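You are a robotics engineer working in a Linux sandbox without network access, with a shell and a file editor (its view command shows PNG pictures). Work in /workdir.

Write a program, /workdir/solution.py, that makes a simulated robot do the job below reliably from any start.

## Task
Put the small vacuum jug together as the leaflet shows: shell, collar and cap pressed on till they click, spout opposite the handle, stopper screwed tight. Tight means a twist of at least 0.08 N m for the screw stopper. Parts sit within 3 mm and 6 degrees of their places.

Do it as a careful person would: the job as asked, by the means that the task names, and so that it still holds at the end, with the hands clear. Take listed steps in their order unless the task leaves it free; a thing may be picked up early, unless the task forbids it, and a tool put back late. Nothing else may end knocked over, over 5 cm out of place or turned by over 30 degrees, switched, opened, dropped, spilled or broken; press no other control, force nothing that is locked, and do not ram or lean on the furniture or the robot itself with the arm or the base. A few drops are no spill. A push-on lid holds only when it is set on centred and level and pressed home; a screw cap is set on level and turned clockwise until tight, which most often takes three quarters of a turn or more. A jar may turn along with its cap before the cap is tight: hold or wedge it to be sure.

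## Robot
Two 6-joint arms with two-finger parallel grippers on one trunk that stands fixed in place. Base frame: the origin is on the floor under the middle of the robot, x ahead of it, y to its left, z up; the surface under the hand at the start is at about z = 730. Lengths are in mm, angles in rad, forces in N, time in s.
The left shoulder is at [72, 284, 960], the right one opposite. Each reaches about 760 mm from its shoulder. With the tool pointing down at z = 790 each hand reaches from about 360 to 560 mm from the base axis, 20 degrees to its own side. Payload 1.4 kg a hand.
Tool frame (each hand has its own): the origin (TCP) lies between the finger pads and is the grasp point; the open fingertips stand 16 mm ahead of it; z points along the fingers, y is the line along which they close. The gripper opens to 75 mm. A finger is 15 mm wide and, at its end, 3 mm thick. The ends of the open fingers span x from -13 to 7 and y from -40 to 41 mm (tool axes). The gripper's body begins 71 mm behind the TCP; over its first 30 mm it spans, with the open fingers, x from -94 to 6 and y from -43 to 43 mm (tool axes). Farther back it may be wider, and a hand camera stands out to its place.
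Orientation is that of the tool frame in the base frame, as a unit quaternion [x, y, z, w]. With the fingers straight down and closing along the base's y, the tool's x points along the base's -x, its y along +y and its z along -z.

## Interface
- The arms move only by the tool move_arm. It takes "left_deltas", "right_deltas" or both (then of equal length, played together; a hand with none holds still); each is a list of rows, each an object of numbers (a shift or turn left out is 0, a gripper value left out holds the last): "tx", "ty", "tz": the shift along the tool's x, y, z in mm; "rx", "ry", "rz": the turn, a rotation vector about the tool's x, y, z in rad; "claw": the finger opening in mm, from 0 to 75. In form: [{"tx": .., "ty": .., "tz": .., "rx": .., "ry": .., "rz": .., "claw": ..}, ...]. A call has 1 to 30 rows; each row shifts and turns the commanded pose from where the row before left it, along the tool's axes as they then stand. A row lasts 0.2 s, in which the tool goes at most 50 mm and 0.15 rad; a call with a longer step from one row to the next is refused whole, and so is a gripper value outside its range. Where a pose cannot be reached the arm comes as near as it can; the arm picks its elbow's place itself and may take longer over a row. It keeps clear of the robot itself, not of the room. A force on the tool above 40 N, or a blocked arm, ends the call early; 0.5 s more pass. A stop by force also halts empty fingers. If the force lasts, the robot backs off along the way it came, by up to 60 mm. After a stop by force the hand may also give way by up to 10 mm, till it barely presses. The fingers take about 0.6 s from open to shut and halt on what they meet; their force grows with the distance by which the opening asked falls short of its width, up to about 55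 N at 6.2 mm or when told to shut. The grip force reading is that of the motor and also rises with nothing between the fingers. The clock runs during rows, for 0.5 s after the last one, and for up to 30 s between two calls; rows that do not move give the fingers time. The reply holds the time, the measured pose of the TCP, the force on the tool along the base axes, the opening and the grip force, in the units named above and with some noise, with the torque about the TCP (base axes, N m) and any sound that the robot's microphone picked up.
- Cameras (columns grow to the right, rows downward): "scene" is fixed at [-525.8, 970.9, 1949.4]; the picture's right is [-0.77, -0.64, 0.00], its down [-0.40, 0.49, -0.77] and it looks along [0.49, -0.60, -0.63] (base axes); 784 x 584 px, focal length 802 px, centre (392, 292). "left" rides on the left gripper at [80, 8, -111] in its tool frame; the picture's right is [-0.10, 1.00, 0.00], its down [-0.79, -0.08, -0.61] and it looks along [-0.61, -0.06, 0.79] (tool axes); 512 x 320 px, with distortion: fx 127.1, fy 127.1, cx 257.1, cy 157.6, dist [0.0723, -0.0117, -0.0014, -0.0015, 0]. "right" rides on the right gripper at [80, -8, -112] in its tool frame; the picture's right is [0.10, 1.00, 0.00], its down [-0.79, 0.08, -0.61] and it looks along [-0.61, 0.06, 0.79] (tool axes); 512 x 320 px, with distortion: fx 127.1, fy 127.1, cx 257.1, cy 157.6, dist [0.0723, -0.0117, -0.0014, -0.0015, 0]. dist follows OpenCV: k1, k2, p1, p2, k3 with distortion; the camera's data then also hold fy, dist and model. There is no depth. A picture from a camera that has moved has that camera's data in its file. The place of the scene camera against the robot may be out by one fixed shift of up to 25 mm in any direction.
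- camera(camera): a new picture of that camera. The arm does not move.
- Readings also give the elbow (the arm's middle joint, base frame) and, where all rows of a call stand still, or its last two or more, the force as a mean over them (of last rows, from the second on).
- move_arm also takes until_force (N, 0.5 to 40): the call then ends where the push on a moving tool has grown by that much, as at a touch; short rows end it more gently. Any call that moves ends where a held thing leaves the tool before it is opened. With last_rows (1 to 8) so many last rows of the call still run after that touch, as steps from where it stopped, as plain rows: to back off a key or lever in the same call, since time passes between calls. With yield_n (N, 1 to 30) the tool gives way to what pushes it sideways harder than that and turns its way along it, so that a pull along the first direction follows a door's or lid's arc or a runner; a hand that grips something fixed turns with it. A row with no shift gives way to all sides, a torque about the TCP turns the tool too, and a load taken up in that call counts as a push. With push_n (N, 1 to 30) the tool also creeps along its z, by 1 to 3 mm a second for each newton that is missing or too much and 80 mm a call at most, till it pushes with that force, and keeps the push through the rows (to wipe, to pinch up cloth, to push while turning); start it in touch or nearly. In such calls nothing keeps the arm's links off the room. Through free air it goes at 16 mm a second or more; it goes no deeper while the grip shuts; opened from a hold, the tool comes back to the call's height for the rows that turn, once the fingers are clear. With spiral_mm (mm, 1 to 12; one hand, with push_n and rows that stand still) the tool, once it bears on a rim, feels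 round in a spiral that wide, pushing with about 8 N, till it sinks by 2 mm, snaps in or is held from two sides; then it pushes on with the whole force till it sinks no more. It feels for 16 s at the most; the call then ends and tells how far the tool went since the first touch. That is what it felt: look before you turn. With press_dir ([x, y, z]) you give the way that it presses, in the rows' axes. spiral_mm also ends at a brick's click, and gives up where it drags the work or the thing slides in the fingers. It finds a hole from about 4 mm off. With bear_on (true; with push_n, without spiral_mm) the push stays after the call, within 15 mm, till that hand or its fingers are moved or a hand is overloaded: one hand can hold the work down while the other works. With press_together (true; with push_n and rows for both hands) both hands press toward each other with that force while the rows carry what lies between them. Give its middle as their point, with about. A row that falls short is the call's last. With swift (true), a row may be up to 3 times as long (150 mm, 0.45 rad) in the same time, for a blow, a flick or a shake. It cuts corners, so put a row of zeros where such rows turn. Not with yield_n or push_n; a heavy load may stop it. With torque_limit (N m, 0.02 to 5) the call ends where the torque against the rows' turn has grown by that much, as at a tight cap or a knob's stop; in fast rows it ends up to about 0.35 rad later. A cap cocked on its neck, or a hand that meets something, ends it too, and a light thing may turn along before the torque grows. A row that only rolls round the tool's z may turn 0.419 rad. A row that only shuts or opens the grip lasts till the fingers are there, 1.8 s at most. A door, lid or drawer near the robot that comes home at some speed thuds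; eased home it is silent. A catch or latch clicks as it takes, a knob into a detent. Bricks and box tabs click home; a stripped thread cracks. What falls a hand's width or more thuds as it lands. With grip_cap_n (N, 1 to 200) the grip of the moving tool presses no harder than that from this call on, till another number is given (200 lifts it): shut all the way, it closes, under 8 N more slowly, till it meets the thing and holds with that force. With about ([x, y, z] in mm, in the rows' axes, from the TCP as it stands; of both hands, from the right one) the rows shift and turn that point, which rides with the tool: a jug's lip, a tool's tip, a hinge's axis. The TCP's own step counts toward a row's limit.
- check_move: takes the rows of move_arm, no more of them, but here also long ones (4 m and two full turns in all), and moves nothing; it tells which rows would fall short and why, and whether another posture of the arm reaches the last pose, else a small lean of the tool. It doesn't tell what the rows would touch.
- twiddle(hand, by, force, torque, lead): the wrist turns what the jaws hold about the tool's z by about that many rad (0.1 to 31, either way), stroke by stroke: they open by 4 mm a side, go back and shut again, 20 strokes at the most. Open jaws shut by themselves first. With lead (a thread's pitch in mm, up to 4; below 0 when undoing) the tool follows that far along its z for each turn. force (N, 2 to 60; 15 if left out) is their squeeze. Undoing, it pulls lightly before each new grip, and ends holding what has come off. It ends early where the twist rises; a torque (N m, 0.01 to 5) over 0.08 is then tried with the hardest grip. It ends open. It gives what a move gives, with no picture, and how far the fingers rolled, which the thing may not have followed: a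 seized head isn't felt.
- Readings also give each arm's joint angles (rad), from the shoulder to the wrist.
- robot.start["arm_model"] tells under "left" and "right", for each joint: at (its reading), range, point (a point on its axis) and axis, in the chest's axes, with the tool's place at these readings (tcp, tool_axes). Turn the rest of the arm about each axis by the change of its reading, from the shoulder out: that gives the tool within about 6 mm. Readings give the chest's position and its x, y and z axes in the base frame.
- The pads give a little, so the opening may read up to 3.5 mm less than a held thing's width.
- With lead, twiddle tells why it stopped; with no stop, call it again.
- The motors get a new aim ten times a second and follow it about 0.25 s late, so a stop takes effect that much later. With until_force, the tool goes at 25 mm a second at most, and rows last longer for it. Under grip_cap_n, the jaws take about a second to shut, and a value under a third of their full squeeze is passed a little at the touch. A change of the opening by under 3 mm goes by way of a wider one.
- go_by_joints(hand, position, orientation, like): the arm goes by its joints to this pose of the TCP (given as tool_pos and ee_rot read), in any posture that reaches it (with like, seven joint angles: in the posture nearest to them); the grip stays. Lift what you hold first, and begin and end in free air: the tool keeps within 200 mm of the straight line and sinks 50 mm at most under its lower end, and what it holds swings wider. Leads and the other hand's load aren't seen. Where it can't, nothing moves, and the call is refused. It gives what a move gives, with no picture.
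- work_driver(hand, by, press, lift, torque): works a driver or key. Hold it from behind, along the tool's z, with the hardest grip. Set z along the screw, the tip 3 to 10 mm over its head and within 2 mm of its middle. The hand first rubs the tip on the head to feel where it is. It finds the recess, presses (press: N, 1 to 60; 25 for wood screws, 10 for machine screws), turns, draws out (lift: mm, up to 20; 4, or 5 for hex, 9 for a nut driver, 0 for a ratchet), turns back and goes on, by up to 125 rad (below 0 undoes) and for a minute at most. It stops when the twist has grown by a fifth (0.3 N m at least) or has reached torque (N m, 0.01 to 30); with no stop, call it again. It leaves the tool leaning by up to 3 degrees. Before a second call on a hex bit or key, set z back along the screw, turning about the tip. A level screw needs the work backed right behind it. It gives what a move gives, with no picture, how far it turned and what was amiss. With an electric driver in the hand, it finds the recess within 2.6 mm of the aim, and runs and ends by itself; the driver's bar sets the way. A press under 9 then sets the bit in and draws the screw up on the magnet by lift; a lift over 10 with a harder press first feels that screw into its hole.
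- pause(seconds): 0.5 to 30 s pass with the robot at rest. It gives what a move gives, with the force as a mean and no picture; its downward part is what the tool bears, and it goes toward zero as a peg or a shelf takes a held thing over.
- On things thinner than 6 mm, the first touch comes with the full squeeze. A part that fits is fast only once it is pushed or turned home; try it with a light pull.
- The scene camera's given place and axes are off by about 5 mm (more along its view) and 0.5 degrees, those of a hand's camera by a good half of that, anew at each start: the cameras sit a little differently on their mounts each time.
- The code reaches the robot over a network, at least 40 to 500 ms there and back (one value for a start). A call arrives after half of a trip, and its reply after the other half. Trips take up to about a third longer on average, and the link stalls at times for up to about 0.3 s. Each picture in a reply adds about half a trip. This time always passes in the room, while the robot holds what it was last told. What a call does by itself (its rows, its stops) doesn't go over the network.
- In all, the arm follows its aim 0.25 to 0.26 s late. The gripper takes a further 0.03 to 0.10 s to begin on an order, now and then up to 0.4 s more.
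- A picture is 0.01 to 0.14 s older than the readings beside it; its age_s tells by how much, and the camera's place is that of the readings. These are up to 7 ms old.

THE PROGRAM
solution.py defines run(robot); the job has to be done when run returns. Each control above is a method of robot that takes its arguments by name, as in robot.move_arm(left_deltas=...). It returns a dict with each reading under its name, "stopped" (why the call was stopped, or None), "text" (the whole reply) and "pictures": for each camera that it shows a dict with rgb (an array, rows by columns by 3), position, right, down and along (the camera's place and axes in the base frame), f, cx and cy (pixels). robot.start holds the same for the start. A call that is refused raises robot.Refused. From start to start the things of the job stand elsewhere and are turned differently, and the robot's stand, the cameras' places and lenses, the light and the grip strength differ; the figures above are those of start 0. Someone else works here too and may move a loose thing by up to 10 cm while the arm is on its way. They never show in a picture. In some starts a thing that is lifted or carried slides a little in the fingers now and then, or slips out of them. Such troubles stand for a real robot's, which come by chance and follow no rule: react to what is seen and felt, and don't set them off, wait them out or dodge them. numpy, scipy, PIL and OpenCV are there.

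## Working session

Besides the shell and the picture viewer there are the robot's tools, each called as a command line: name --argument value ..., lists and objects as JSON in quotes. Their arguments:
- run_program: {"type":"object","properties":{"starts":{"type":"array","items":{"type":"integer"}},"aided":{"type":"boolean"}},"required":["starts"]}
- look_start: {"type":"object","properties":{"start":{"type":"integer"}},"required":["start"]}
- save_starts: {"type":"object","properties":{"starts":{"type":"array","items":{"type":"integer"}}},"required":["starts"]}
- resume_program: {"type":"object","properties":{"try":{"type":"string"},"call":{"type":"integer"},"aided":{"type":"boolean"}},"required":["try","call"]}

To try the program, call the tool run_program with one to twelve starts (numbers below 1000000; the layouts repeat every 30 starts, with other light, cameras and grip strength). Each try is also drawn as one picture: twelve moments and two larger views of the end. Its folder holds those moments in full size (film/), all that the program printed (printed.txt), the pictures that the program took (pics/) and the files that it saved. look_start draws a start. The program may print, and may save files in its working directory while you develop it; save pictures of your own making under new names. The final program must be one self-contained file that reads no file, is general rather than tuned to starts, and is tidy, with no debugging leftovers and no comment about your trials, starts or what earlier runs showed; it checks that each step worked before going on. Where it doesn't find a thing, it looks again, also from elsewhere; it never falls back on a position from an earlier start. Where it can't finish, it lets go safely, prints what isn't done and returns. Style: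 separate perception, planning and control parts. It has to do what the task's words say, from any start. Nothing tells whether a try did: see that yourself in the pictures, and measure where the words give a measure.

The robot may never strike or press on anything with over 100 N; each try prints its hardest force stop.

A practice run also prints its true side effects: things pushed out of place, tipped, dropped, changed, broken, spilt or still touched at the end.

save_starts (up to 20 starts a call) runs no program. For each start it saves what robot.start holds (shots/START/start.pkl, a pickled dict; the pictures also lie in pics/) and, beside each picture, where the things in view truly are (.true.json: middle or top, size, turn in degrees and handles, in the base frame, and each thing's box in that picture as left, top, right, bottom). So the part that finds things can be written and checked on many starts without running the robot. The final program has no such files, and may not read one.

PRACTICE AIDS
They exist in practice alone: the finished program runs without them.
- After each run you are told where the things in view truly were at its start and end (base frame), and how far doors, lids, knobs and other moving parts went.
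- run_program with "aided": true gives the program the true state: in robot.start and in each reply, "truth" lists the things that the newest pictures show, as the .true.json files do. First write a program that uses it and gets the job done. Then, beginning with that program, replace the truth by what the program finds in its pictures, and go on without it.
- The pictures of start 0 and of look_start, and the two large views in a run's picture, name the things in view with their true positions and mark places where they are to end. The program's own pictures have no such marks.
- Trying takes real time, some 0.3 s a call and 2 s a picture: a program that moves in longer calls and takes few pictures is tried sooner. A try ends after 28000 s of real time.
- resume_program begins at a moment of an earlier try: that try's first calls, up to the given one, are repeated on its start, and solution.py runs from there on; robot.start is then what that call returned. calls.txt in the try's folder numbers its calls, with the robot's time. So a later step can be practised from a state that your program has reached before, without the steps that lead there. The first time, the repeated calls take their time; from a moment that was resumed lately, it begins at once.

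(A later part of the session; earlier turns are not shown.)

```bash
cd /workdir; cat src/c_fit.py; cat dj.py
```

```text
def edge_maps(picture, bins=8):
    """For each direction of an edge's normal, how clearly (0 to 1) each pixel shows such an edge."""
    gx, gy = (cv2.Sobel(picture.smooth, cv2.CV_32F, *order) / 8 for order in ((1, 0), (0, 1)))
    xx, xy, yy = (gx * gx).sum(2), (gx * gy).sum(2), (gy * gy).sum(2)
    angles = np.arange(bins) * np.pi / bins
    across = np.sqrt(np.maximum([c * c * xx + 2 * c * s * xy + s * s * yy
                                 for c, s in zip(np.cos(angles), np.sin(angles))], 0))
    clear = np.maximum(across - 1.5 * np.roll(across, bins // 2, 0), 0)
    return (clear / (clear + 6 + 0.5 * cv2.blur(np.sqrt(xx + yy), (5, 5)))).astype(np.float32) * 1.5


TINTS = {  # by colour: a measure of linear light that is higher on such a part than round it
    "red": lambda light: (light[..., 0] - light[..., 1]) / (np.abs(light[..., 0] + light[..., 1]) + 0.006),
    "black": lambda light: -light[..., 0] - 0.5 * light[..., 1],
    "white": lambda light: light[..., 2],
}


def hidden(picture, points, own=None):
    """Which world points the arms, or parts other than `own`, hide from the camera."""
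    eye = picture.frame[0].p
    mask = behind_balls(picture.arms, points, eye)
    for name, pose in picture.poses.items():
        if name != own:
            shape = SHAPES[name]
            bound = np.append(pose.apply([0, 0, shape.height / 2]), shape.bound + 3)
            near = ~mask & behind_balls(bound[None], points + 200 * unit(points - eye), eye)
            if near.any():
                mask[near] = shape.hides(pose.local(points[near]), pose.local(eye))
    return mask


class Outline:
    """The outline that a part should have in a picture, and how the filter's errors move it."""

    def __init__(self, picture, name, pose, G=0, body=True, lug=False):
        camera, G_camera = picture.frame
        self.name, self.picture, self.pose = name, picture, pose
        self.G = G - carry_twist(pose.p - camera.p) @ G_camera
        shape, eye = SHAPES[name], pose.local(camera.p)
        self.scale = picture.focal[0] / np.linalg.norm(eye - UP * shape.height / 2)
        pieces = [shape.body_outline] * body + [shape.lug_outline] * lug
        points, tangents, outward, weights, ids = (
            np.concatenate(f) for f in zip(*(piece(eye, max(1.5, 1.5 / self.scale)) for piece in pieces)))
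        points = pose.apply(points)
        keep = picture.shows(camera.local(points))
        keep[keep] = ~hidden(picture, points[keep], name)
        self.share = weights[keep].sum() / max(weights.sum(), 1e-6)
        self.points, self.weights, self.ids = points[keep], weights[keep], ids[keep]
        self.pixels = picture.project(camera.local(self.points))
        flow = picture.project(camera.local(self.points[:, None] + 0.1 * np.eye(3))) - self.pixels[:, None]
        flow = np.concatenate([flow, np.cross((self.points - pose.p)[:, :, None], flow, axis=1)], 1) / 0.1
        along, out = (np.einsum("nk,nkp->np", v[keep] @ pose.R.T, flow[:, :3]) for v in (tangents, outward))
        normals = unit(along[:, ::-1] * [1, -1])
        self.normals = normals * np.where((normals * out).sum(1) < 0, -1, 1)[:, None]
        self.rows = np.einsum("nkp,np->nk", flow, self.normals)
        self.drift = flow.sum(0).T / max(len(flow), 1)

    @property
    def usable(self):
        return len(self.points) >= 14 and self.share > 0.12

    def likeness(self, shifts):
        """How well the picture's edges bear the outline out (0 to 1), for each shift in pixels."""
        maps = self.picture.edges
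        few = slice(None, None, 1 + len(self.points) // 200)
        bins = np.round(np.arctan2(*self.normals[few].T[::-1]) / np.pi * len(maps)).astype(int) % len(maps)
        at = np.clip(np.round(self.pixels[few] + shifts[:, None]).astype(int), 0, self.picture.size - 1)
        return maps[bins, at[..., 1], at[..., 0]] @ self.weights[few] / self.weights[few].sum()

    def matches(self, reach, count=4):
        """The best few (likeness, shift) within so many pixels."""
        steps = np.arange(-reach, reach + 1)
        shifts = np.stack(np.meshgrid(steps, steps), -1).reshape(-1, 2)
        score = self.likeness(shifts).reshape(len(steps), -1).astype(np.float32)
        peaks = np.flatnonzero(score >= cv2.dilate(score, np.ones((5, 5))))
        return [(score.flat[i], shifts[i]) for i in peaks[np.argsort(-score.flat[peaks])[:count]]]

    def darkness(self):
        """For each point, how much darker (-1 to 1) it is just inside the outline than just outside."""
        inside, outside = self.picture.light_at(self.pixels[:, None] + [[-1.3], [1.3]] * self.normals[:, None])[..., 0].T
        return (outside - inside) / (np.abs(outside) + np.abs(inside) + 0.02)

    def room(self):
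        """How far inward and outward an edge can lie before it belongs to a neighbouring line."""
        apart = self.pixels - self.pixels[:, None]
        across = (apart * self.normals[:, None]).sum(2)
        rival = (((apart ** 2).sum(2) - across ** 2 < 1.2) & (self.ids != self.ids[:, None])
                 & (self.weights > 0.35) & (np.abs(self.normals @ self.normals.T) > 0.8))
        return [side * np.maximum(0.5 * np.where(rival & (side * across > 0.7), side * across, 99).min(1, keepdims=True), 0.6)
                for side in (-1, 1)]

    def offsets(self, reach):
        """Distance from each outline point to the edge in the picture, and that edge's clearness."""
        steps = np.arange(-reach - 1, reach + 1.01, 0.5)
        strip = self.picture.light_at(self.pixels[:, None] + steps[:, None] * self.normals[:, None])
        gain = 116 * np.maximum(strip.mean(1, keepdims=True), 0.004) ** -0.545
        rise = (strip[:, 2:] - strip[:, :-2]) * gain
        slope = np.linalg.norm(rise, axis=2)
        colour, edge = SHAPES[self.name].colour, self.ids < CREASE
        if colour in TINTS:
            tint = np.pad(TINTS[colour](strip), ((0, 0), (1, 1)), "edge")
            slope[edge] *= np.where(tint[edge, 4:] < tint[edge, :-4], 1, 0.3)
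        left, middle, right, steps = slope[:, :-2], slope[:, 1:-1], slope[:, 2:], steps[2:-2]
        score = np.where((middle >= left) & (middle > right), middle * np.exp(-0.8 * (steps / reach) ** 2), 0)
        score[(steps < self.room[0]) | (steps > self.room[1])] = 0
        best = np.arange(len(score)), score.argmax(1)
        offset = steps[best[1]] + 0.25 * (left - right)[best] / np.minimum((left - 2 * middle + right)[best], -1e-6)
        grey = 255 * np.maximum(strip.mean((1, 2)), 0) ** 0.455
        return np.where(score[best] > 0, offset, 0), np.clip((middle[best] - 2.2) / (2.5 + 0.1 * grey), 0, 1) * (score[best] > 0)

    def evidence(self, reach):
        """Information and pull on the part's twist against the camera, from the edges near by."""
        offset, clear = self.offsets(reach)
        rims = self.ids[:, None] == np.unique(self.ids)
        A = np.hstack([self.rows, self.normals, np.ones((len(offset), 1)), rims])
        slack = np.diag(1 / np.r_[[30] * 3, [0.3] * 3, 0.12, 0.12, 0.25, [0.2] * rims.shape[1]] ** 2)
        residual = offset
        for width in (reach, reach / 3, reach / 4):
            w = self.weights * clear / (1 + (residual / width) ** 2) ** 2 / 0.6 ** 2
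            H, pull = (A.T * w) @ A, (A.T * w) @ offset
            residual = offset - A @ np.linalg.solve(H + slack + np.diag(np.r_[[1] * 3, [1e3] * 3, np.zeros(len(H) - 6)]), pull)
        self.support = np.average(clear * (np.abs(offset) < 1), weights=self.weights)
        mixed = H[:6, 6:] @ np.linalg.inv((H + slack)[6:, 6:])
        H, pull = H[:6, :6] - mixed @ H[6:, :6], pull[:6] - mixed @ pull[6:]
        soften = np.linalg.inv(np.eye(6) + H * np.array([0.1] * 3 + [0.15 * DEG] * 2 + [0.8 * DEG]) ** 2)
        return soften @ H, soften @ pull


def outlines(world, picture, names):
    """The usable outlines of the named parts, at the filter's present state."""
    picture.frame = world.camera_frame(picture)
    picture.poses = {name: world.frame(name, picture.joints)[0] for name in world.parent}
    picture.arms = np.vstack([world.arm_balls(hand, picture.joints[hand], picture.gaps[hand],
                                              seen_from_hand=hand == picture.camera) for hand in HANDS])
    found = [Outline(picture, name, *world.frame(name, picture.joints), lug=world.lug_found(name)) for name in names]
    return [outline for outline in found if outline.usable]


def agreeing_shifts(world, shown):
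    """Pairs outlines with matches in the picture so that all of them fit the filter's errors."""
    A = np.vstack([o.drift @ o.G for o in shown])
    S = A @ world.P @ A.T
    S += np.diag(0.7 ** 2 + 0.03 ** 2 * np.diag(S))
    beam = [(0.0, [], np.zeros(0))]
    for k, outline in enumerate(shown):
        here = [2 * k, 2 * k + 1]
        reach = int(min(3.5 * np.sqrt(S[here, here].max()) + 1, 45))
        worth = min(len(outline.points), 120) / 3
        options, grown = outline.matches(reach), list(beam)
        for score, used, shifts in beam:
            gain = np.linalg.solve(S[np.ix_(used, used)], S[np.ix_(used, here)]).T if used else np.zeros((2, 0))
            spread = S[np.ix_(here, here)] - gain @ S[np.ix_(used, here)]
            for likeness, shift in options:
                miss = shift - gain @ shifts
                cost = miss @ np.linalg.solve(spread, miss) / 2 + np.log(np.linalg.det(spread)) / 2
                grown.append((score + worth * (likeness - LEAST_LIKENESS) - cost, used + here, np.r_[shifts, shift]))
        beam = sorted(grown, key=lambda b: -b[0])[:40]
    _, used, shifts = beam[0]
    return {shown[i // 2].name: shift for i, shift in zip(used[::2], shifts.reshape(-1, 2))}


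LEAST_LIKENESS = 0.2


def fit_picture(world, picture, names):
    """Updates the filter with a picture. Gives, for each part in view, how well it was borne out."""
    shown = outlines(world, picture, names)
    verdict = {outline.name: (0.0, outline.share) for outline in shown}
    reaches = [None, None, 3, 2, 1.5, 1.5]

    def evidence(turn):
        nonlocal shown
        if turn:
            shown = outlines(world, picture, list(verdict) if turn == 1 else [o.name for o in shown])
        information, pull = np.zeros_like(world.P), np.zeros(len(world.x))
        if reaches[turn] is None and shown:
            shifts = agreeing_shifts(world, shown)
            shown = [outline for outline in shown if outline.name in shifts]
        for outline in shown:
            if reaches[turn] is None:
                H, b = outline.drift.T @ outline.drift, outline.drift.T @ shifts[outline.name]
            else:
                H, b = outline.evidence(reaches[turn])
                verdict[outline.name] = outline.support, outline.share
            information += outline.G.T @ H @ outline.G
            pull += outline.G.T @ b
        return information, pull

    world.update(evidence, len(reaches))
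    for outline in shown:
        if outline.name in world.votes and outline.support > 0.25:
            world.vote(outline.name, lug_votes(outline))
    return verdict


def lug_votes(outline):
    """For each turn of a part about its axis, how well the picture bears out its handle or spout."""
    votes = np.zeros(len(LUG_TURNS))
    for k, turn in enumerate(LUG_TURNS):
        lug = Outline(outline.picture, outline.name, outline.pose @ Pose(R=rot(UP * turn)), body=False, lug=True)
        if len(lug.points):
            votes[k] = (lug.darkness() - 0.12).sum()
    return votes
"""dev harness round Job: logging, truth boot, saved states"""
from dv import *
from S import *
import resource, harness, pickle, sys, traceback, os, time
def fmt(v): return '['+' '.join('%.1f'%x for x in v)+']'
SAVE_AT=[]
class Dev(Job):
    def __init__(s,robot,state=None):
        s.out=open('out.txt','w',buffering=1); s.t0=time.time()
        if not hasattr(robot,'log'): os.system('cp -r /workdir/src /workdir/dj.py .')
        if state is None: s.rb=harness.Logged(robot); Job.__init__(s,s.rb)
        else:
            d,arms,n=pickle.load(open(state,'rb')); s.rb=harness.Logged(robot,n); s.__dict__.update(d); s.world.__dict__.setdefault('votes',{}); s.arms=Arms(s.rb,s.world); s.arms.__dict__.update(arms)
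        A=s.arms; take=A.take
        def logged(reply):
            n=len(A.heard); r=take(reply); s.line(r,A.heard[n:])
            if s.rb.n in SAVE_AT: s.save(s.rb.n)
            return r
        A.take=logged; play=A.play
        def played(hand,*a,**k): s.hand=hand; return play(hand,*a,**k)
        A.play=played; s.hand='left'
        fp=S.__dict__.setdefault('_fit',S.fit_picture)
        def fitted(W,pic,names):
            if W is s.world: s.dump_prior(pic)
            v=fp(W,pic,names)
            if W is s.world:
                s.p('  look',pic.camera,' '.join('%s %.2f/%.1f'%(n[:4],*x) for n,x in v.items() if x[0]<.3 or W.parent.get(n) or n in('foot',getattr(s,'name',''))),s.held(),s.truth_of(getattr(s,'name','')))
                cv2.imwrite(f'o_{s.rb.n:03d}_{pic.camera}.jpg',overlay(W,pic,3 if pic.camera!='scene' else 2)[...,::-1])
            return v
        S.fit_picture=fitted
    def dump_prior(s,pic):
        W=s.world; f=sys._getframe(2); names=[]
        while f: names.append(f.f_code.co_name); f=f.f_back
        with open('priors.pk','ab') as o: pickle.dump((s.rb.n,pic.camera,getattr(s,'name',''),names[:4],{k:v for k,v in W.__dict__.items() if k!='lens'}),o)
    def p(s,*a): print('[%d]'%s.rb.n,*a,file=s.out)
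    def truth_of(s,name):
        t=[t for t in s.rb.truth.values() if NAMES.get(t['name'])==name and t['call']==s.rb.n]
        if not t or name not in s.world.parent: return ''
        t=t[0]; P=s.world.pose(name); c=P.apply([{'shell':22,'collar':8.5}.get(name,0),0,SHAPES[name].height/2])
        return '| true %s z%d-%d t%d err %s'%(fmt(t['centre'][:2]),*t['foot_top_z'],t['tilt'],fmt(c-t['centre']))+(' yaw %d err %.1f%s'%(t['yaw'],wrap(P.yaw-(t['yaw']+180*(name=='shell'))*DEG)/DEG,'?'*(name in s.world.votes)) if name in('shell','collar') else '')
    def held(s):
        W=s.world; o=''
        for n,p in W.parent.items():
            if p in HANDS or n==getattr(s,'name','') and p:
                P=W.pose(n)
                if PARTS[n].on in W.parent and np.linalg.norm((P.p-seat_of(W,n).p)[:2])<25: o+=' off%s lean%s'%(fmt(P.p-seat_of(W,n).p),fmt(P.R[:2,2]/DEG))
                if p in HANDS and sys._getframe(1).f_code.co_name=='fitted': r=W.relative(n,p).inv(); o+=' pinch%s'%fmt(r.apply(PINCH))
        return o
    def line(s,r,heard):
        f=sys._getframe(2); names=[]
        while f:
            if '/src/' in f.f_code.co_filename and f.f_code.co_name not in('play','run','fit','set_on','follow'): names.append(f.f_code.co_name)
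            f=f.f_back
        h=s.hand; s.p('/'.join(names[:3][::-1]),h[0],s.held() or fmt(s.world.tool(h).apply(PINCH)),'F',fmt(r[h+'_ft_force']),'gap',r[h+'_finger_gap'],'STOP '+r['stopped'] if r['stopped'] else '','HEARD %s'%heard if heard else '')
    def save(s,tag):
        d={k:v for k,v in s.__dict__.items() if k not in('out','rb','arms','t0')}
        pickle.dump((d,{k:v for k,v in s.arms.__dict__.items() if k not in('robot','world','take','play')},s.rb.n),open(f'state_{tag}.pk','wb')); s.p('STATE',tag,'t=%d cpu=%d rss=%d'%(time.time()-s.t0,time.process_time(),resource.getrusage(0).ru_maxrss/1024))
    def take(s,name,move):
        s.name=name; s.p('MOVE',name,move.hand,'pitch %d az %d'%(move.pitch/DEG,wrap(move.azimuth)/DEG),fmt(s.world.pose(name).p),'->',fmt(move.goal.p)); Job.take(s,name,move)
    def fit(s,name):
        s.save('pre_'+name); Job.fit(s,name); s.p('DONE',name)
    def note(s,t):
        k=getattr(s,'k',0); s.k=len(t.twists)
        s.p('#stroke turned %d'%(t.turned/DEG),' '.join('%d'%(100*x) for x in t.twists[k:]),t.tight,s.tr('shell','collar','stopper'))
    def tr(s,*names):
        o=''
        for t in s.rb.truth.values():
            n=NAMES.get(t['name'])
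            if n and (not names or n in names): o+=' %s(%d,%d z%d-%d y%d t%d)'%(n[:4],*t['centre'][:2],*t['foot_top_z'],t['yaw'],t['tilt'])
        return o
    def resync(s):
        """dev stand-in for the detector"""
        W=s.world; moved=False
        for n,(p,y,t) in truth_table(s.rb.truth.values()).items():
            if n in W.parent and W.parent[n] is None and not t and np.linalg.norm((p-W.pose(n).p)[:2])>12: W.put_on_table(n,p[:2],3); s.p('RESYNC',n); moved=True
        return moved
    def step(s,n):
        for k in range(3):
            try: return s.place_foot() if n=='foot' else s.fit(n)
            except Trouble as e:
                s.p('trouble',e)
                if any(p in HANDS for p in s.world.parent.values()): raise
                s.look('scene')
                if not s.resync(): raise
    def boot(s):
        W,A=s.world,s.arms
        def fill():
            for n,(p,y,t) in truth_table(s.rb.truth.values()).items():
                if n not in W.parent: W.put_on_table(n,p[:2],3)
        fill()
        for c in ('scene','left','right'): S.fit_picture(W,W.stamp(Picture(c,s.rb.start['pictures'][c])),list(W.parent))
        mid=np.mean([W.pose(n).p for n in W.parent],0)
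        for h in HANDS: s.park(h)
        s.look('scene'); fill()
        for h in HANDS:
            b=W.kin[h].base; az=heading(mid-b)
            for r,da,dz,pt,z in ((330,0,-.8,15,980),(400,-.3,.8,25,980),(300,.3,0,0,950)):
                a=az+da; q=reachable(W,h,pinching(np.r_[b[:2]+r*np.array([np.cos(a),np.sin(a)]),z],a+dz,pt*DEG))
                if q is None: continue
                A.travel(h,q); s.look(h); fill()
            s.park(h)
def guarded(robot,f,state=None):
    j=Dev(robot,state)
    try: f(j)
    except Trouble as e: j.p('TROUBLE',e,j.tr(getattr(j,'name',''))); j.save('trouble')
    except Exception: j.p('CRASH',traceback.format_exc())
```

```bash
cd /workdir; cat src/e_plan.py
```

```text
# ======================================================================================
# Planning
# ======================================================================================

class Trouble(Exception):
    """A step did not work; the job looks again and tries anew."""


PINCH = np.array([-1.0, 0.0, 9.0])
TRUNK = np.vstack([row_of_balls((0, 0, 800, 65), (0, 0, 1500, 65), 12),
                   row_of_balls((40, -400, 830, 85), (40, 400, 830, 85), 14)])


def tool_turn(azimuth, pitch):
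    """Fingers down and leaning by `pitch` toward `azimuth`, closing level and across it."""
    return rot(UP * azimuth) @ rot([0, -pitch, 0]) @ np.diag([-1.0, 1.0, -1.0])


def pinching(point, azimuth, pitch):
    turn = tool_turn(azimuth, pitch)
    return Pose(point - turn @ PINCH, turn)


def reachable(world, hand, tool, slack=2.5 * DEG):
    """The joint readings for a pose, if it leaves the joints some room."""
    q = world.reading_for(hand, tool)
    return q if q is not None and world.kin[hand].slack(q) > slack else None


def ball_gap(a, b):
    return (cdist(a[:, :3], b[:, :3]) - a[:, 3:] - b[:, 3]).min() if len(a) and len(b) else np.inf


class Room:
    """What one arm, with its load, has to keep clear of."""

    def __init__(self, world, hand, gap=None, other=True):
        self.world, self.hand = world, hand
        self.gripper = gripper_balls(world.gaps[hand] if gap is None else gap)
        self.things = {name: world.pose(name) for name in world.parent if world.root(name) != hand}
        self.load = np.vstack([np.zeros((0, 4))] + [placed(world.relative(name, hand), SHAPES[name].balls())
                                                    for name in world.parent if world.root(name) == hand])
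        self.other = world.arm_balls(OTHER[hand]) if other else np.zeros((0, 4))
        self.floor = TABLE + max([SHAPES[name].height + 15 for name in SHAPES if name not in world.parent], default=0)
        self.field = ConvexHull(np.vstack([world.known, [(-200, 700), (-200, -700), (250, 600), (250, -600)]])).equations

    def clearance(self, q, touching=None):
        """The least gap round the arm. Fingers and load may meet the table and the parts in `touching`.

        Other things may stand beyond the field of the parts, so the hand leaves it only high up.
        """
        tool, points, _ = self.world.true_chain(self.hand, Joints(q))
        balls = np.vstack([placed(tool, np.vstack([self.load, self.gripper])), link_balls(points)])
        body = len(self.load) + FINGER_BALLS
        firm = balls if touching is None else balls[body:]
        least = min((firm[:, 2] - firm[:, 3]).min() - self.floor, ball_gap(balls, self.other) - 10,
                    ball_gap(balls[:-LINK_BALLS], TRUNK), self.inside(balls[balls[:, 2] - balls[:, 3] < TABLE + 300]))
        for name, pose in self.things.items():
            some, shape = firm if name in (touching or ()) else balls, SHAPES[name]
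            local = pose.local(some[:, :3])
            near = np.linalg.norm(local - UP * shape.height / 2, axis=1) - some[:, 3] < shape.bound + min(least, 60)
            if near.any():
                least = min(least, (shape.distance(local[near]) - some[near, 3]).min())
        return least

    def inside(self, balls):
        beyond = (balls[:, :2] @ self.field[:, :2].T + self.field[:, 2]).max(1)
        return np.min(75 + 0.45 * (balls[:, 2] - TABLE) - beyond - balls[:, 3], initial=np.inf)

    def raised(self, q, height):
        """The posture with the tool so much higher; it leans where the wrist's range ends."""
        kin = self.world.kin[self.hand]
        tool = kin.forward(q).shifted(UP * height)
        inward = unit((kin.base - tool.p) * [1, 1, 0])
        for shift in range(0, 200, 20):
            high = kin.inverse(tool.shifted(inward * shift))
            if high is not None and high[2] > kin.limits[2, 0] + 5 * DEG:
                return np.clip(high, kin.limits[:, 0] + 3 * DEG, kin.limits[:, 1] - 3 * DEG)
        return q

    def path(self, goal, margin=22):
        """Postures to pass on a free way from here to the goal, as low as can be; None if none is found."""
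        start = self.world.joints[self.hand].q
        ends = [(q, self.clearance(q) - 1.5) for q in (start, goal)]

        def free(a, b):
            count = 2 + int(sweep(a, b) / 18)
            return all(self.clearance(q) >= min(margin, *(gap + 0.15 * sweep(q, end) for end, gap in ends))
                       for q in np.linspace(a, b, count)[np.argsort(np.arange(count) * 0.618 % 1)])

        rise = self.world.tool(self.hand, Joints(goal)).p[2] - self.world.tool(self.hand).p[2]
        tries = [[]] + [[self.raised(start, h + max(rise, 0)), self.raised(goal, h + max(-rise, 0))]
                        for h in (0, 25, 50, 90, 130, 180, 240, 300)]
        dice = np.random.default_rng(0)
        for _ in range(120):
            a, b = (self.raised(q, dice.uniform(0, 250)) for q in (start, goal))
            via = self.raised((a + b) / 2 + dice.normal(0, [0.4, 0.4, 0.4, 0.2, 0.2, 0.2]), 0)
            tries.append([a, via, b])
        for vias in tries:
            way = [start] + vias + [goal]
            if all(self.clearance(q) > min(ends[0][1], ends[1][1], margin) for q in vias) and all(map(free, way, way[1:])):
                return way[1:]
        return None


def sweep(a, b):
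    """About how far the hand goes between two postures."""
    return np.linalg.norm((a - b) * [480, 480, 350, 250, 200, 130])


def parked(world, hand):
    """A posture that is high, drawn back and turned to the arm's own side."""
    kin = world.kin[hand]
    return np.array([0.7 * np.sign(kin.base[1]) * kin.signs[0], -0.25, 1.6, 1.2, np.pi / 2, 0.0])


def survey_postures(world, hand):
    """High postures from which the hand's camera sweeps its half of the table, outside first."""
    base = world.kin[hand].base
    side, found = np.sign(base[1]), []
    for reach, swing, spin, pitch in (300, 20, 0, 25), (370, -15, -35, 10), (330, -50, 30, 30):
        point = np.append(base[:2] + reach * rot(UP * side * swing * DEG)[:2, 0], TABLE + 235)
        found.append(reachable(world, hand, pinching(point, side * (swing + spin) * DEG, pitch * DEG)))
    return [q for q in found if q is not None]


def viewpoints(world, hand, points, across=None, keep_off=np.zeros((0, 4)), distance=150, elevation=20 * DEG):
    """A few free postures from which the hand's camera sees the points from near by, the best first.

    The view is best at right angles to `across`; the arm stays away from the balls `keep_off`.
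    """
    room, mount, kin = Room(world, hand), world.mount[hand], world.kin[hand]
    room.other = np.vstack([room.other, keep_off])
    middle, dice, count = points.mean(0), np.random.default_rng(1), 1500
    azimuth = heading(kin.base - middle) + dice.uniform(-2.0, 2.0, count)
    height = np.clip(elevation + dice.normal(0, 14 * DEG, count), 2 * DEG, 70 * DEG)
    far = distance * np.exp(np.abs(dice.normal(0, 0.5, count)))
    ways = np.stack([np.cos(azimuth) * np.cos(height), np.sin(azimuth) * np.cos(height), np.sin(height)], 1)
    costs = 2 * np.log(far / distance) + ((height - elevation) / (25 * DEG)) ** 2
    if across is not None:
        costs += 1.5 * (unit(ways[:, :2]) @ unit(across[:2])) ** 2
    best = [(np.inf, None)] * 4
    for k in np.argsort(costs):
        if costs[k] > best[-1][0]:
            break
        for _ in range(4):
            sight = unit(mount.R @ [dice.uniform(-0.9, 0.9), dice.uniform(-0.65, -0.25), 1])
            normal = np.cross(sight, -ways[k])
            turn = rot(ways[k] * dice.uniform(-np.pi, np.pi)) @ rot(unit(normal) * np.arccos(-sight @ ways[k]))
            eye = middle + ways[k] * far[k]
            tool = Pose(eye - turn @ mount.p, turn)
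            rough = kin.inverse(tool)
            if rough is None or kin.slack(rough) < 0 or (q := reachable(world, hand, tool, 5 * DEG)) is None:
                continue
            cost = costs[k] + sweep(q, world.joints[hand].q) / 1500
            if cost < best[-1][0] and room.clearance(q) > 25:
                view = (tool @ mount).local(points)
                blocked = behind_balls(np.vstack([placed(tool, room.gripper[:-5]), room.other]), points, eye)
                cost += 3 * np.mean(blocked | ~world.lens[hand].shows(view, 12)) + 2 * np.mean(screened(room, middle, eye))
                best = sorted(best + [(cost, q)], key=lambda b: b[0])[:-1]
    return [q for _, q in best if q is not None]


def screened(room, point, eye):
    """Whether parts that stand apart from a point hide its surroundings from the eye."""
    points = point + 25 * np.vstack([np.eye(3), -np.eye(3)])
    mask = np.zeros(len(points), bool)
    for name, pose in room.things.items():
        if np.linalg.norm((pose.p - point)[:2]) > 30:
            mask |= SHAPES[name].hides(pose.local(points), pose.local(eye))
    return mask


PITCHES = np.array([0, 10, 20, 27, 34, 40, 45, 50, 55]) * DEG
TURNS = np.arange(24) * 15 * DEG
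RELAY_COST, MOVE_JUG_COST = 4.0, 8.0


class Move(NamedTuple):
    """One way to take a part from where it stands to a goal."""

    hand: str
    azimuth: float
    pitch: float
    goal: Pose


def grasp(name, pose, azimuth, pitch):
    """The tool's pose for holding an upright part; the fingers' lowest corners are at its `tip` height."""
    return pinching(pose.apply(UP * (PARTS[name].tip + 8 * np.sin(pitch) + 7 * np.cos(pitch))), azimuth, pitch)


def opening(name):
    return min(OPEN, PARTS[name].width + 26)


def posture_cost(world, hand, q, pitch, exact):
    """Stretched arms and steep grips are less exact, which counts most on the jug."""
    if q is None:
        return np.inf
    stretch, cramp = max(0, 85 - q[2] / DEG) / 20, max(0, 12 - world.kin[hand].slack(q) / DEG) / 6
    if exact:
        return (pitch / (30 * DEG)) ** 2 + stretch ** 2 + 0.15 * stretch ** 4 + cramp ** 2
    return 0.3 * ((pitch / (30 * DEG)) ** 2 + stretch ** 2 + cramp ** 2)


def rough_costs(world, point, exact):
    """Costs by hand and pitch of pinching at a point with the arm pointing straight at it."""
    return np.array([[posture_cost(world, hand, reachable(world, hand, pinching(
        point, heading(point - world.kin[hand].base), pitch)), pitch, exact) for pitch in PITCHES] for hand in HANDS])


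def grip_costs(world, name, pose, exact=False, lift=25):
    """Costs by hand, pitch and azimuth (from the pose's yaw) of holding a part there and lifting it."""
    costs = np.full((len(HANDS), len(PITCHES), len(TURNS)), np.inf)
    touching = [name] + (world.jug() if exact else [])
    for h, hand in enumerate(HANDS):
        room = Room(world, hand, opening(name), other=False)
        room.load = room.load[:0]
        if name in room.things:
            room.things[name] = pose
        for k, azimuth in enumerate(pose.yaw + TURNS):
            aside = abs(wrap(azimuth - heading(pose.p - world.kin[hand].base)))
            for p, pitch in enumerate(PITCHES if aside < 105 * DEG else ()):
                tool = grasp(name, pose, azimuth, pitch)
                q = reachable(world, hand, tool)
                if q is not None and reachable(world, hand, tool.shifted(UP * lift)) is not None:
                    gap = room.clearance(q, touching)
                    if gap > 3:
                        costs[h, p, k] = (posture_cost(world, hand, q, pitch, exact)
                                          + (aside / (60 * DEG)) ** 2 + (max(0, 22 - gap) / 9) ** 2)
    return costs


def joined(name, pick, place):
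    """Costs of whole moves, by the part's turn against the place's yaw, hand, pitch and azimuth."""
    if name == "collar":
        pick = pick + np.where(np.abs(np.sin(TURNS)) < 0.6, 2 * np.sin(TURNS) ** 2, np.inf)
    return np.array([pick + np.roll(place, -turn, 2) for turn in range(len(TURNS))])


def by_turn(costs):
    return costs.reshape(len(TURNS), -1).min(1)


def cheapest(costs, here, place):
    turn, h, p, k = np.unravel_index(costs.argmin(), costs.shape)
    return Move(HANDS[h], here.yaw + TURNS[k], PITCHES[p], place @ Pose(R=rot(UP * TURNS[turn])))


def seat_of(world, name):
    """Where a part belongs, upright and turned like the part that bears it or, the collar, against it."""
    below = world.pose(PARTS[name].on)
    return Pose(below.apply(UP * PARTS[name].seat), rot(UP * (below.yaw + np.pi * (name == "collar"))))


def headroom(world, name):
    """How far above its seat a part is clear of the jug."""
    return max(world.pose(n).p[2] + SHAPES[n].height for n in world.jug()) - seat_of(world, name).p[2]


def standing_gap(world, name, pose):
    """The gap from a part at a pose to the loose parts round it."""
    balls = placed(pose, SHAPES[name].balls())
    others = [n for n in world.parent if n != name and world.root(n) is None and (n not in world.jug() or pose.p[2] < TABLE + 5)]
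    return min([(SHAPES[n].distance(world.pose(n).local(balls[:, :3])) - balls[:, 3]).min() for n in others], default=np.inf)


def free_spots(world, name):
    """Places between the parts, so surely on the table, with room for this part; and how crowded each is."""
    hull = ConvexHull(world.known, qhull_options="QJ").equations
    low, high = world.known.min(0), world.known.max(0)
    spots = np.mgrid[low[0]:high[0]:25, low[1]:high[1]:25].reshape(2, -1).T
    spots = spots[(spots @ hull[:, :2].T + hull[:, 2]).max(1) < 5]
    gaps = np.full(len(spots), np.inf)
    for other in world.parent:
        if other != name and world.root(other) is None:
            balls = placed(world.pose(other), SHAPES[other].balls())
            gaps = np.minimum(gaps, (cdist(spots, balls[:, :2]) - balls[:, 3]).min(1) - SHAPES[name].radius)
    return [(spot, (max(0, 60 - gap) / 20) ** 2) for spot, gap in zip(spots, gaps) if gap > 18]


def plan_site(world):
    """The move of the foot to a better place for the jug, or None if it stands well enough."""
    picks = [rough_costs(world, world.pose(n).p + UP * (PARTS[n].tip + 10), False) for n in PARTS if n != "foot"]

    def cost(xy):
        place = rough_costs(world, np.append(xy, TABLE + 205), True)
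        farthest = max(np.linalg.norm(xy - world.kin[hand].base[:2]) for hand in HANDS)
        return (sum(min((pick + place).min(), min(pick.min(), 20) + place.min() + RELAY_COST) for pick in picks)
                + (max(0, farthest - 620) / 30) ** 2)

    here = world.pose("foot")
    stay, pick = cost(here.p[:2]), grip_costs(world, "foot", here)
    spots = sorted(((cost(spot) + 2 * crowding, spot) for spot, crowding in free_spots(world, "foot")), key=lambda s: s[0])
    for total, spot in spots[:25]:
        if total + MOVE_JUG_COST > stay:
            break
        costs = joined("foot", pick, grip_costs(world, "foot", standing(spot)))
        if np.isfinite(costs.min()):
            return cheapest(costs, here, standing(spot))
    return None


def turn_costs(world, name, seat):
    """What each yaw of a part on its seat costs: the shell's handle settles where the spout must point."""
    if name == "collar":
        return np.where(TURNS == 0, 0, np.inf)
    if name != "shell":
        return np.zeros(len(TURNS))
    pick = grip_costs(world, "collar", world.pose("collar"))
    place = grip_costs(world, "collar", seat.shifted(UP * PARTS["collar"].seat), True)
    collar = np.minimum(by_turn(joined("collar", pick, place)), min(pick.min(), 20) + place.min() + RELAY_COST)
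    gaps = np.array([standing_gap(world, name, seat @ Pose(R=rot(UP * turn))) for turn in TURNS])
    return np.roll(collar, len(TURNS) // 2) + (np.maximum(0, 40 - gaps) / 10) ** 2


def plan_move(world, name):
    """The next move of a part: to its seat, or to a place on the table from which that is easier.

    Gives the move and whether it ends on the seat.
    """
    here, seat = world.pose(name), seat_of(world, name)
    pick, place = grip_costs(world, name, here), grip_costs(world, name, seat, True, headroom(world, name) + 14)
    turned = turn_costs(world, name, seat)
    direct = joined(name, pick, place) + turned[:, None, None, None]
    best = direct.min(), cheapest(direct, here, seat), True
    if best[0] > pick.min() + place.min() + turned.min() + RELAY_COST:
        spots = []
        for spot, crowding in free_spots(world, name):
            put = rough_costs(world, np.append(spot, TABLE + PARTS[name].tip + 10), False)
            spots.append(((pick.min(2) + put).min() + (put + place.min(2)).min() + crowding, spot))
        for _, spot in sorted(spots, key=lambda s: s[0])[:6]:
            put = grip_costs(world, name, standing(spot))
            onward = [(by_turn(joined(name, np.roll(put, -turn, 2), place)) + turned).min()
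                      + (np.inf if standing_gap(world, name, standing(spot, TURNS[turn])) < 15 else 0)
                      for turn in range(len(TURNS))]
            costs = joined(name, pick, put) + np.array(onward)[:, None, None, None] + RELAY_COST / 2
            best = min(best, (costs.min(), cheapest(costs, here, standing(spot)), False), key=lambda b: b[0])
    if not np.isfinite(best[0]):
        raise Trouble("no arm can bring the %s to its place" % name)
    return best[1:]


def stopper_grasp(world, azimuth, pitch, height=0.0):
    return grasp("stopper", seat_of(world, "stopper").shifted(UP * height), azimuth, pitch)


def plan_strokes(world):
    """The hand, the pitch and the widest clockwise run of azimuths with which the stopper can be turned."""
    seat, best = seat_of(world, "stopper"), (np.inf, None)
    for hand in HANDS:
        room = Room(world, hand, opening("stopper"), other=False)
        azimuths = heading(seat.p - world.kin[hand].base) + np.arange(80, -81, -10) * DEG
        for pitch in PITCHES:
            tools = [stopper_grasp(world, azimuth, pitch) for azimuth in azimuths]
            ways = [reachable(world, hand, tool, 4 * DEG) for tool in tools]
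            free = [q is not None and reachable(world, hand, tool.shifted(UP * 12)) is not None
                    and room.clearance(q, world.jug()) > 8 for q, tool in zip(ways, tools)]
            for good, run in itertools.groupby(range(len(free)), free.__getitem__):
                run = list(run)
                if good and len(run) > 4:
                    cost = np.mean([posture_cost(world, hand, ways[k], pitch, True) for k in run]) + 40 / len(run)
                    best = min(best, (cost, (hand, pitch, azimuths[run])), key=lambda b: b[0])
    if best[1] is None:
        raise Trouble("no arm can turn the stopper")
    return best[1]
```

```bash
cd /workdir; cat src/f_control.py; cat solution.py
```

```text
# ======================================================================================
# Control
# ======================================================================================

class Arms:
    """Moves the arms by their joints. The aim leads each joint by what friction and load hold back."""

    FRICTION = np.array([[0.4, 0.2, 0.3, 0.6, 0.7, 0.6], [0, 0.11, 0.11, 0.12, 0.12, 0]]) * DEG
    STIFFNESS = np.array([80, 80, 80, 10, 10, 10]) * 1000.0

    def __init__(self, robot, world):
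        self.robot, self.world = robot, world
        self.aim = {hand: world.kin[hand].at.copy() for hand in HANDS}
        self.command = {hand: world.kin[hand].tool for hand in HANDS}
        self.load = {hand: np.zeros(6) for hand in HANDS}
        self.weight = {hand: 0.0 for hand in HANDS}
        self.reply, self.heard = robot.start, []

    def take(self, reply):
        self.reply = reply
        self.heard += [line[6:].strip() for line in reply["text"].splitlines() if line.startswith("heard:")]
        for hand in HANDS:
            self.world.note_tool(hand, Pose(reply[hand + "_tool_pos"], Rotation.from_quat(reply[hand + "_ee_rot"]).as_matrix()))
            self.world.gaps[hand] = reply[hand + "_finger_gap"]
        return reply

    def read(self, hand):
        return self.world.joints[hand].q

    def friction(self, hand, q):
        """How far friction lets each joint lag; it grows with the weight on the joint."""
        return self.FRICTION[0] + self.FRICTION[1] * np.abs(self.world.weight_torques(hand, q))

    def holding(self, hand, q):
        """The aim that holds the arm, with what it carries, at a posture."""
        tool, points, axes = self.world.kin[hand].chain(q)
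        return q + self.load[hand] + np.cross(axes, tool.p - points)[:, 2] * self.weight[hand] / self.STIFFNESS

    def picture(self, camera):
        return self.world.stamp(Picture(camera, self.robot.camera(camera=camera)["pictures"][camera]))

    def play(self, hand, aims, claws=None, **options):
        """Sends one row for each aim, or more where the step is too long for a row."""
        kin, rows = self.world.kin[hand], []
        for aim, claw in zip(aims, claws or [None] * len(aims)):
            step = self.command[hand].inv() @ kin.forward(aim)
            count = 1 + int(max(np.linalg.norm(step.p) / 42, np.linalg.norm(rotvec(step.R)) / 0.13))
            for q in np.linspace(self.aim[hand], aim, count + 1)[1:]:
                step = self.command[hand].inv() @ kin.forward(q)
                shift, turn = np.round(step.p, 1), np.round(rotvec(step.R), 4)
                self.command[hand] = self.command[hand] @ Pose(shift, rot(turn))
                rows.append(dict(zip(("tx", "ty", "tz", "rx", "ry", "rz"), np.r_[shift, turn].tolist())))
                if claw is not None:
                    rows[-1]["claw"] = float(np.clip(claw, 0, OPEN))
            self.aim[hand] = np.array(aim)
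        for first in range(0, len(rows), 30):
            reply = self.take(self.robot.move_arm(**{hand + "_deltas": rows[first:first + 30]}, **options))
            if reply["stopped"] or "out of reach" in reply["text"]:
                self.take_over(hand)
                return False
        return True

    def take_over(self, hand):
        """After a stop the robot's aim is its own: sets it to where the arm stands."""
        self.aim[hand] = self.within(hand, self.holding(hand, self.read(hand)))
        pose = self.command[hand] = self.world.kin[hand].forward(self.aim[hand])
        self.take(self.robot.go_by_joints(hand=hand, position=pose.p.tolist(),
                                          orientation=Rotation.from_matrix(pose.R).as_quat().tolist()))

    def within(self, hand, q):
        kin = self.world.kin[hand]
        return np.clip(q, kin.limits[:, 0] + 0.004, kin.limits[:, 1] - 0.004)

    def follow(self, hand, way, pace=30, **options):
        """Goes through postures at `pace` mm a row."""
        points = [self.read(hand)]
        for q in way:
            points += list(np.linspace(points[-1], q, 2 + int(sweep(points[-1], q) / pace))[1:])
            if pace > 12 and q is not way[-1]:
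                points.append(q)
        aims, side = [], np.clip((self.aim[hand] - self.holding(hand, points[0])) / self.friction(hand, points[0]), -1, 1)
        for before, q in zip(points, points[1:]):
            side = np.clip(side + (q - before) / (0.08 * DEG), -1, 1)
            aims.append(self.within(hand, self.holding(hand, q) + 0.9 * side * self.friction(hand, q)))
        return self.play(hand, aims + aims[-1:], **options)

    def travel(self, hand, goal, margins=(22,)):
        """Goes to a posture if there is a free way to it."""
        room = Room(self.world, hand)
        way = next(filter(None, (room.path(goal, margin) for margin in margins)), None)
        if way is not None and not self.follow(hand, way):
            raise Trouble("the %s arm was stopped on its way" % hand)
        return way is not None

    def posture(self, hand, tool):
        q = self.world.reading_for(hand, tool)
        if q is None or self.world.kin[hand].slack(q) < 0:
            raise Trouble("a pose is out of the %s arm's reach" % hand)
        return q

    def straight(self, hand, tool, pace):
        """Postures every `pace` mm on the straight way to a pose."""
        start = self.world.tool(hand)
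        turn = rotvec(tool.R @ start.R.T)
        count = 1 + int((np.linalg.norm(tool.p - start.p) + 200 * np.linalg.norm(turn)) / pace)
        return [self.posture(hand, Pose(start.p + s * (tool.p - start.p), rot(s * turn) @ start.R))
                for s in np.arange(1, count + 1) / count]

    def line(self, hand, tool, pace=8):
        return self.follow(hand, self.straight(hand, tool, pace), 12)

    def sway(self, hand, way, cycles=3, lead=0.0, learn=False, strength=1.35, **options):
        """Goes slowly through postures while the aims swing about them, so that the joints don't stick."""
        goal, course = way[-1], way[-1] - way[max(len(way) - 3, 0)]
        way = np.array([self.holding(hand, q) for q in way]) + lead
        count = 4 * cycles
        swing = (-1.0) ** (np.arange(count) // 2) * np.minimum(strength, 0.65 + 0.065 * np.arange(count)[::-1])
        along = np.linspace(0, len(way) - 1, count - 2)
        points = np.stack([np.interp(along, range(len(way)), joint) for joint in way.T], 1)
        points = np.vstack([points, way[-1], way[-1]])
        friction = self.friction(hand, goal)
        points += 0.3 * friction * np.clip(course / (1.5 * DEG), -1, 1)
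        aims = points + swing[:, None] * friction * self.world.kin[hand].signs * [1, 1, -1, 1, -1, 1]
        self.world.joints[hand] = Joints(self.read(hand))
        done = self.play(hand, [self.within(hand, q) for q in np.vstack([aims, points[-2:]])], **options)
        if done and learn:
            self.load[hand] = np.clip(self.load[hand] + learn * (goal - self.read(hand)), -2.5 * DEG, 2.5 * DEG)
        return done

    def settle(self, hand, tool, point=PINCH, within=0.8, rounds=5):
        """Brings the point (in the tool's frame) to where the pose has it, and learns the joints' load."""
        for turn in range(rounds):
            self.sway(hand, [self.posture(hand, tool)], learn=0.8 if turn < 2 else 0.5)
            if np.linalg.norm((self.world.tool(hand).apply(point) - tool.apply(point)) * [1, 1, 0.6]) < within:
                return True
        return False

    def dipped(self, hand, q, depth):
        """The posture with the shoulder alone turned so that the tool is lower by `depth`."""
        tool, points, axes = self.world.kin[hand].chain(q)
        return q - np.eye(6)[1] * depth / np.cross(axes[1], tool.p - points[1])[2]

    def dip(self, hand, depth):
        """Lowers the tool by the shoulder alone. The other joints stay stuck, so its course is exact."""
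        goal = self.dipped(hand, self.read(hand), depth)
        lead = np.sign(goal - self.read(hand)) * self.friction(hand, goal)
        aims = np.tile(self.aim[hand], (5, 1))
        aims[:, 1] = np.linspace(self.holding(hand, self.read(hand)) + lead / 2, self.holding(hand, goal) + lead, 4)[[0, 1, 2, 3, 3], 1]
        return self.play(hand, list(aims))

    def glide(self, hand, tool, strength=1.0, **options):
        """Takes the tool straight to a pose, swaying."""
        way = self.straight(hand, tool, 10)
        return self.sway(hand, [self.read(hand)] + way, 2 + len(way) // 2, strength=strength, **options)

    def relax(self, hand):
        """Takes the strain out of the joints."""
        aim = self.within(hand, self.holding(hand, self.read(hand)))
        self.play(hand, list(np.linspace(self.aim[hand], aim, 4)[1:]))

    def strain(self, hand, point, force, torque=np.zeros(3)):
        """The lead of the aim at which the arm bears on a point with a force (N) and a torque (N mm)."""
        _, points, axes = self.world.true_chain(hand, self.world.joints[hand])
        return (np.cross(axes, point - points) @ force + axes @ torque) / self.STIFFNESS

    def twist(self, hand, axis):
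        """The torque (N m) that resists a clockwise turn about an upright axis through a point."""
        lever = (self.world.tool(hand).p - axis) / 1000
        return self.reply[hand + "_ft_torque"][2] + np.cross(lever, self.reply[hand + "_ft_force"])[2]

    def fingers(self, hand, gap, force=30):
        self.play(hand, [self.aim[hand]] * 3, [gap] * 3, grip_cap_n=force)
        return self.world.gaps[hand]


class Thread:
    """Follows the screwing of the stopper. Near the end its seal is squeezed, and then it meets a firm stop.

    The steps grow small there, since a twist of twice TIGHT would wrench the collar off.
    """

    DEPTH, TURNS, TIGHT = 6.0, 3 * np.pi, 0.19

    def __init__(self):
        self.turned, self.twists, self.tight = 0.0, [], False

    @property
    def height(self):
        return self.DEPTH * max(1 - self.turned / self.TURNS, 0)

    @property
    def bearing(self):
        """How far the hand aims below the stopper: more if the jug seems to turn along."""
        return 1.5 + np.clip((self.turned - self.TURNS - 30 * DEG) / (10 * DEG), 0, 4)

    @property
    def step(self):
        if self.rise(3) > 0.07:
            return 1 * DEG
        return 3 * DEG if self.rise(1) > 0.08 or self.turned > self.TURNS - 45 * DEG else 12 * DEG

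    def rise(self, count):
        """By how much the last twists exceed those of the free run, which are the joints' friction."""
        return np.mean(self.twists[-count:]) - np.median(self.twists[:36]) if len(self.twists) > 4 else 0.0

    def seen(self, height):
        if abs(height - self.height) > 2.5:
            self.turned = self.TURNS * np.clip(1 - height / self.DEPTH, 0, 1)

    def note(self, step, twist):
        self.turned += step
        self.twists.append(twist)
        self.tight = self.height < 1.5 and self.rise(1) > self.TIGHT and self.rise(5) > 0.09
import sys; sys.path.insert(0,'/workdir')
from dj import *
def go(j):
    W,A=j.world,j.arms
    for h in HANDS: j.park(h)
    A.picture('scene')
    for h in HANDS:
        P=survey_postures(W,h); j.p('#n',len(P))
        for q in P: j.p('#ok',A.travel(h,q)); A.picture(h)
        j.park(h)
def run(robot): guarded(robot,go)
```

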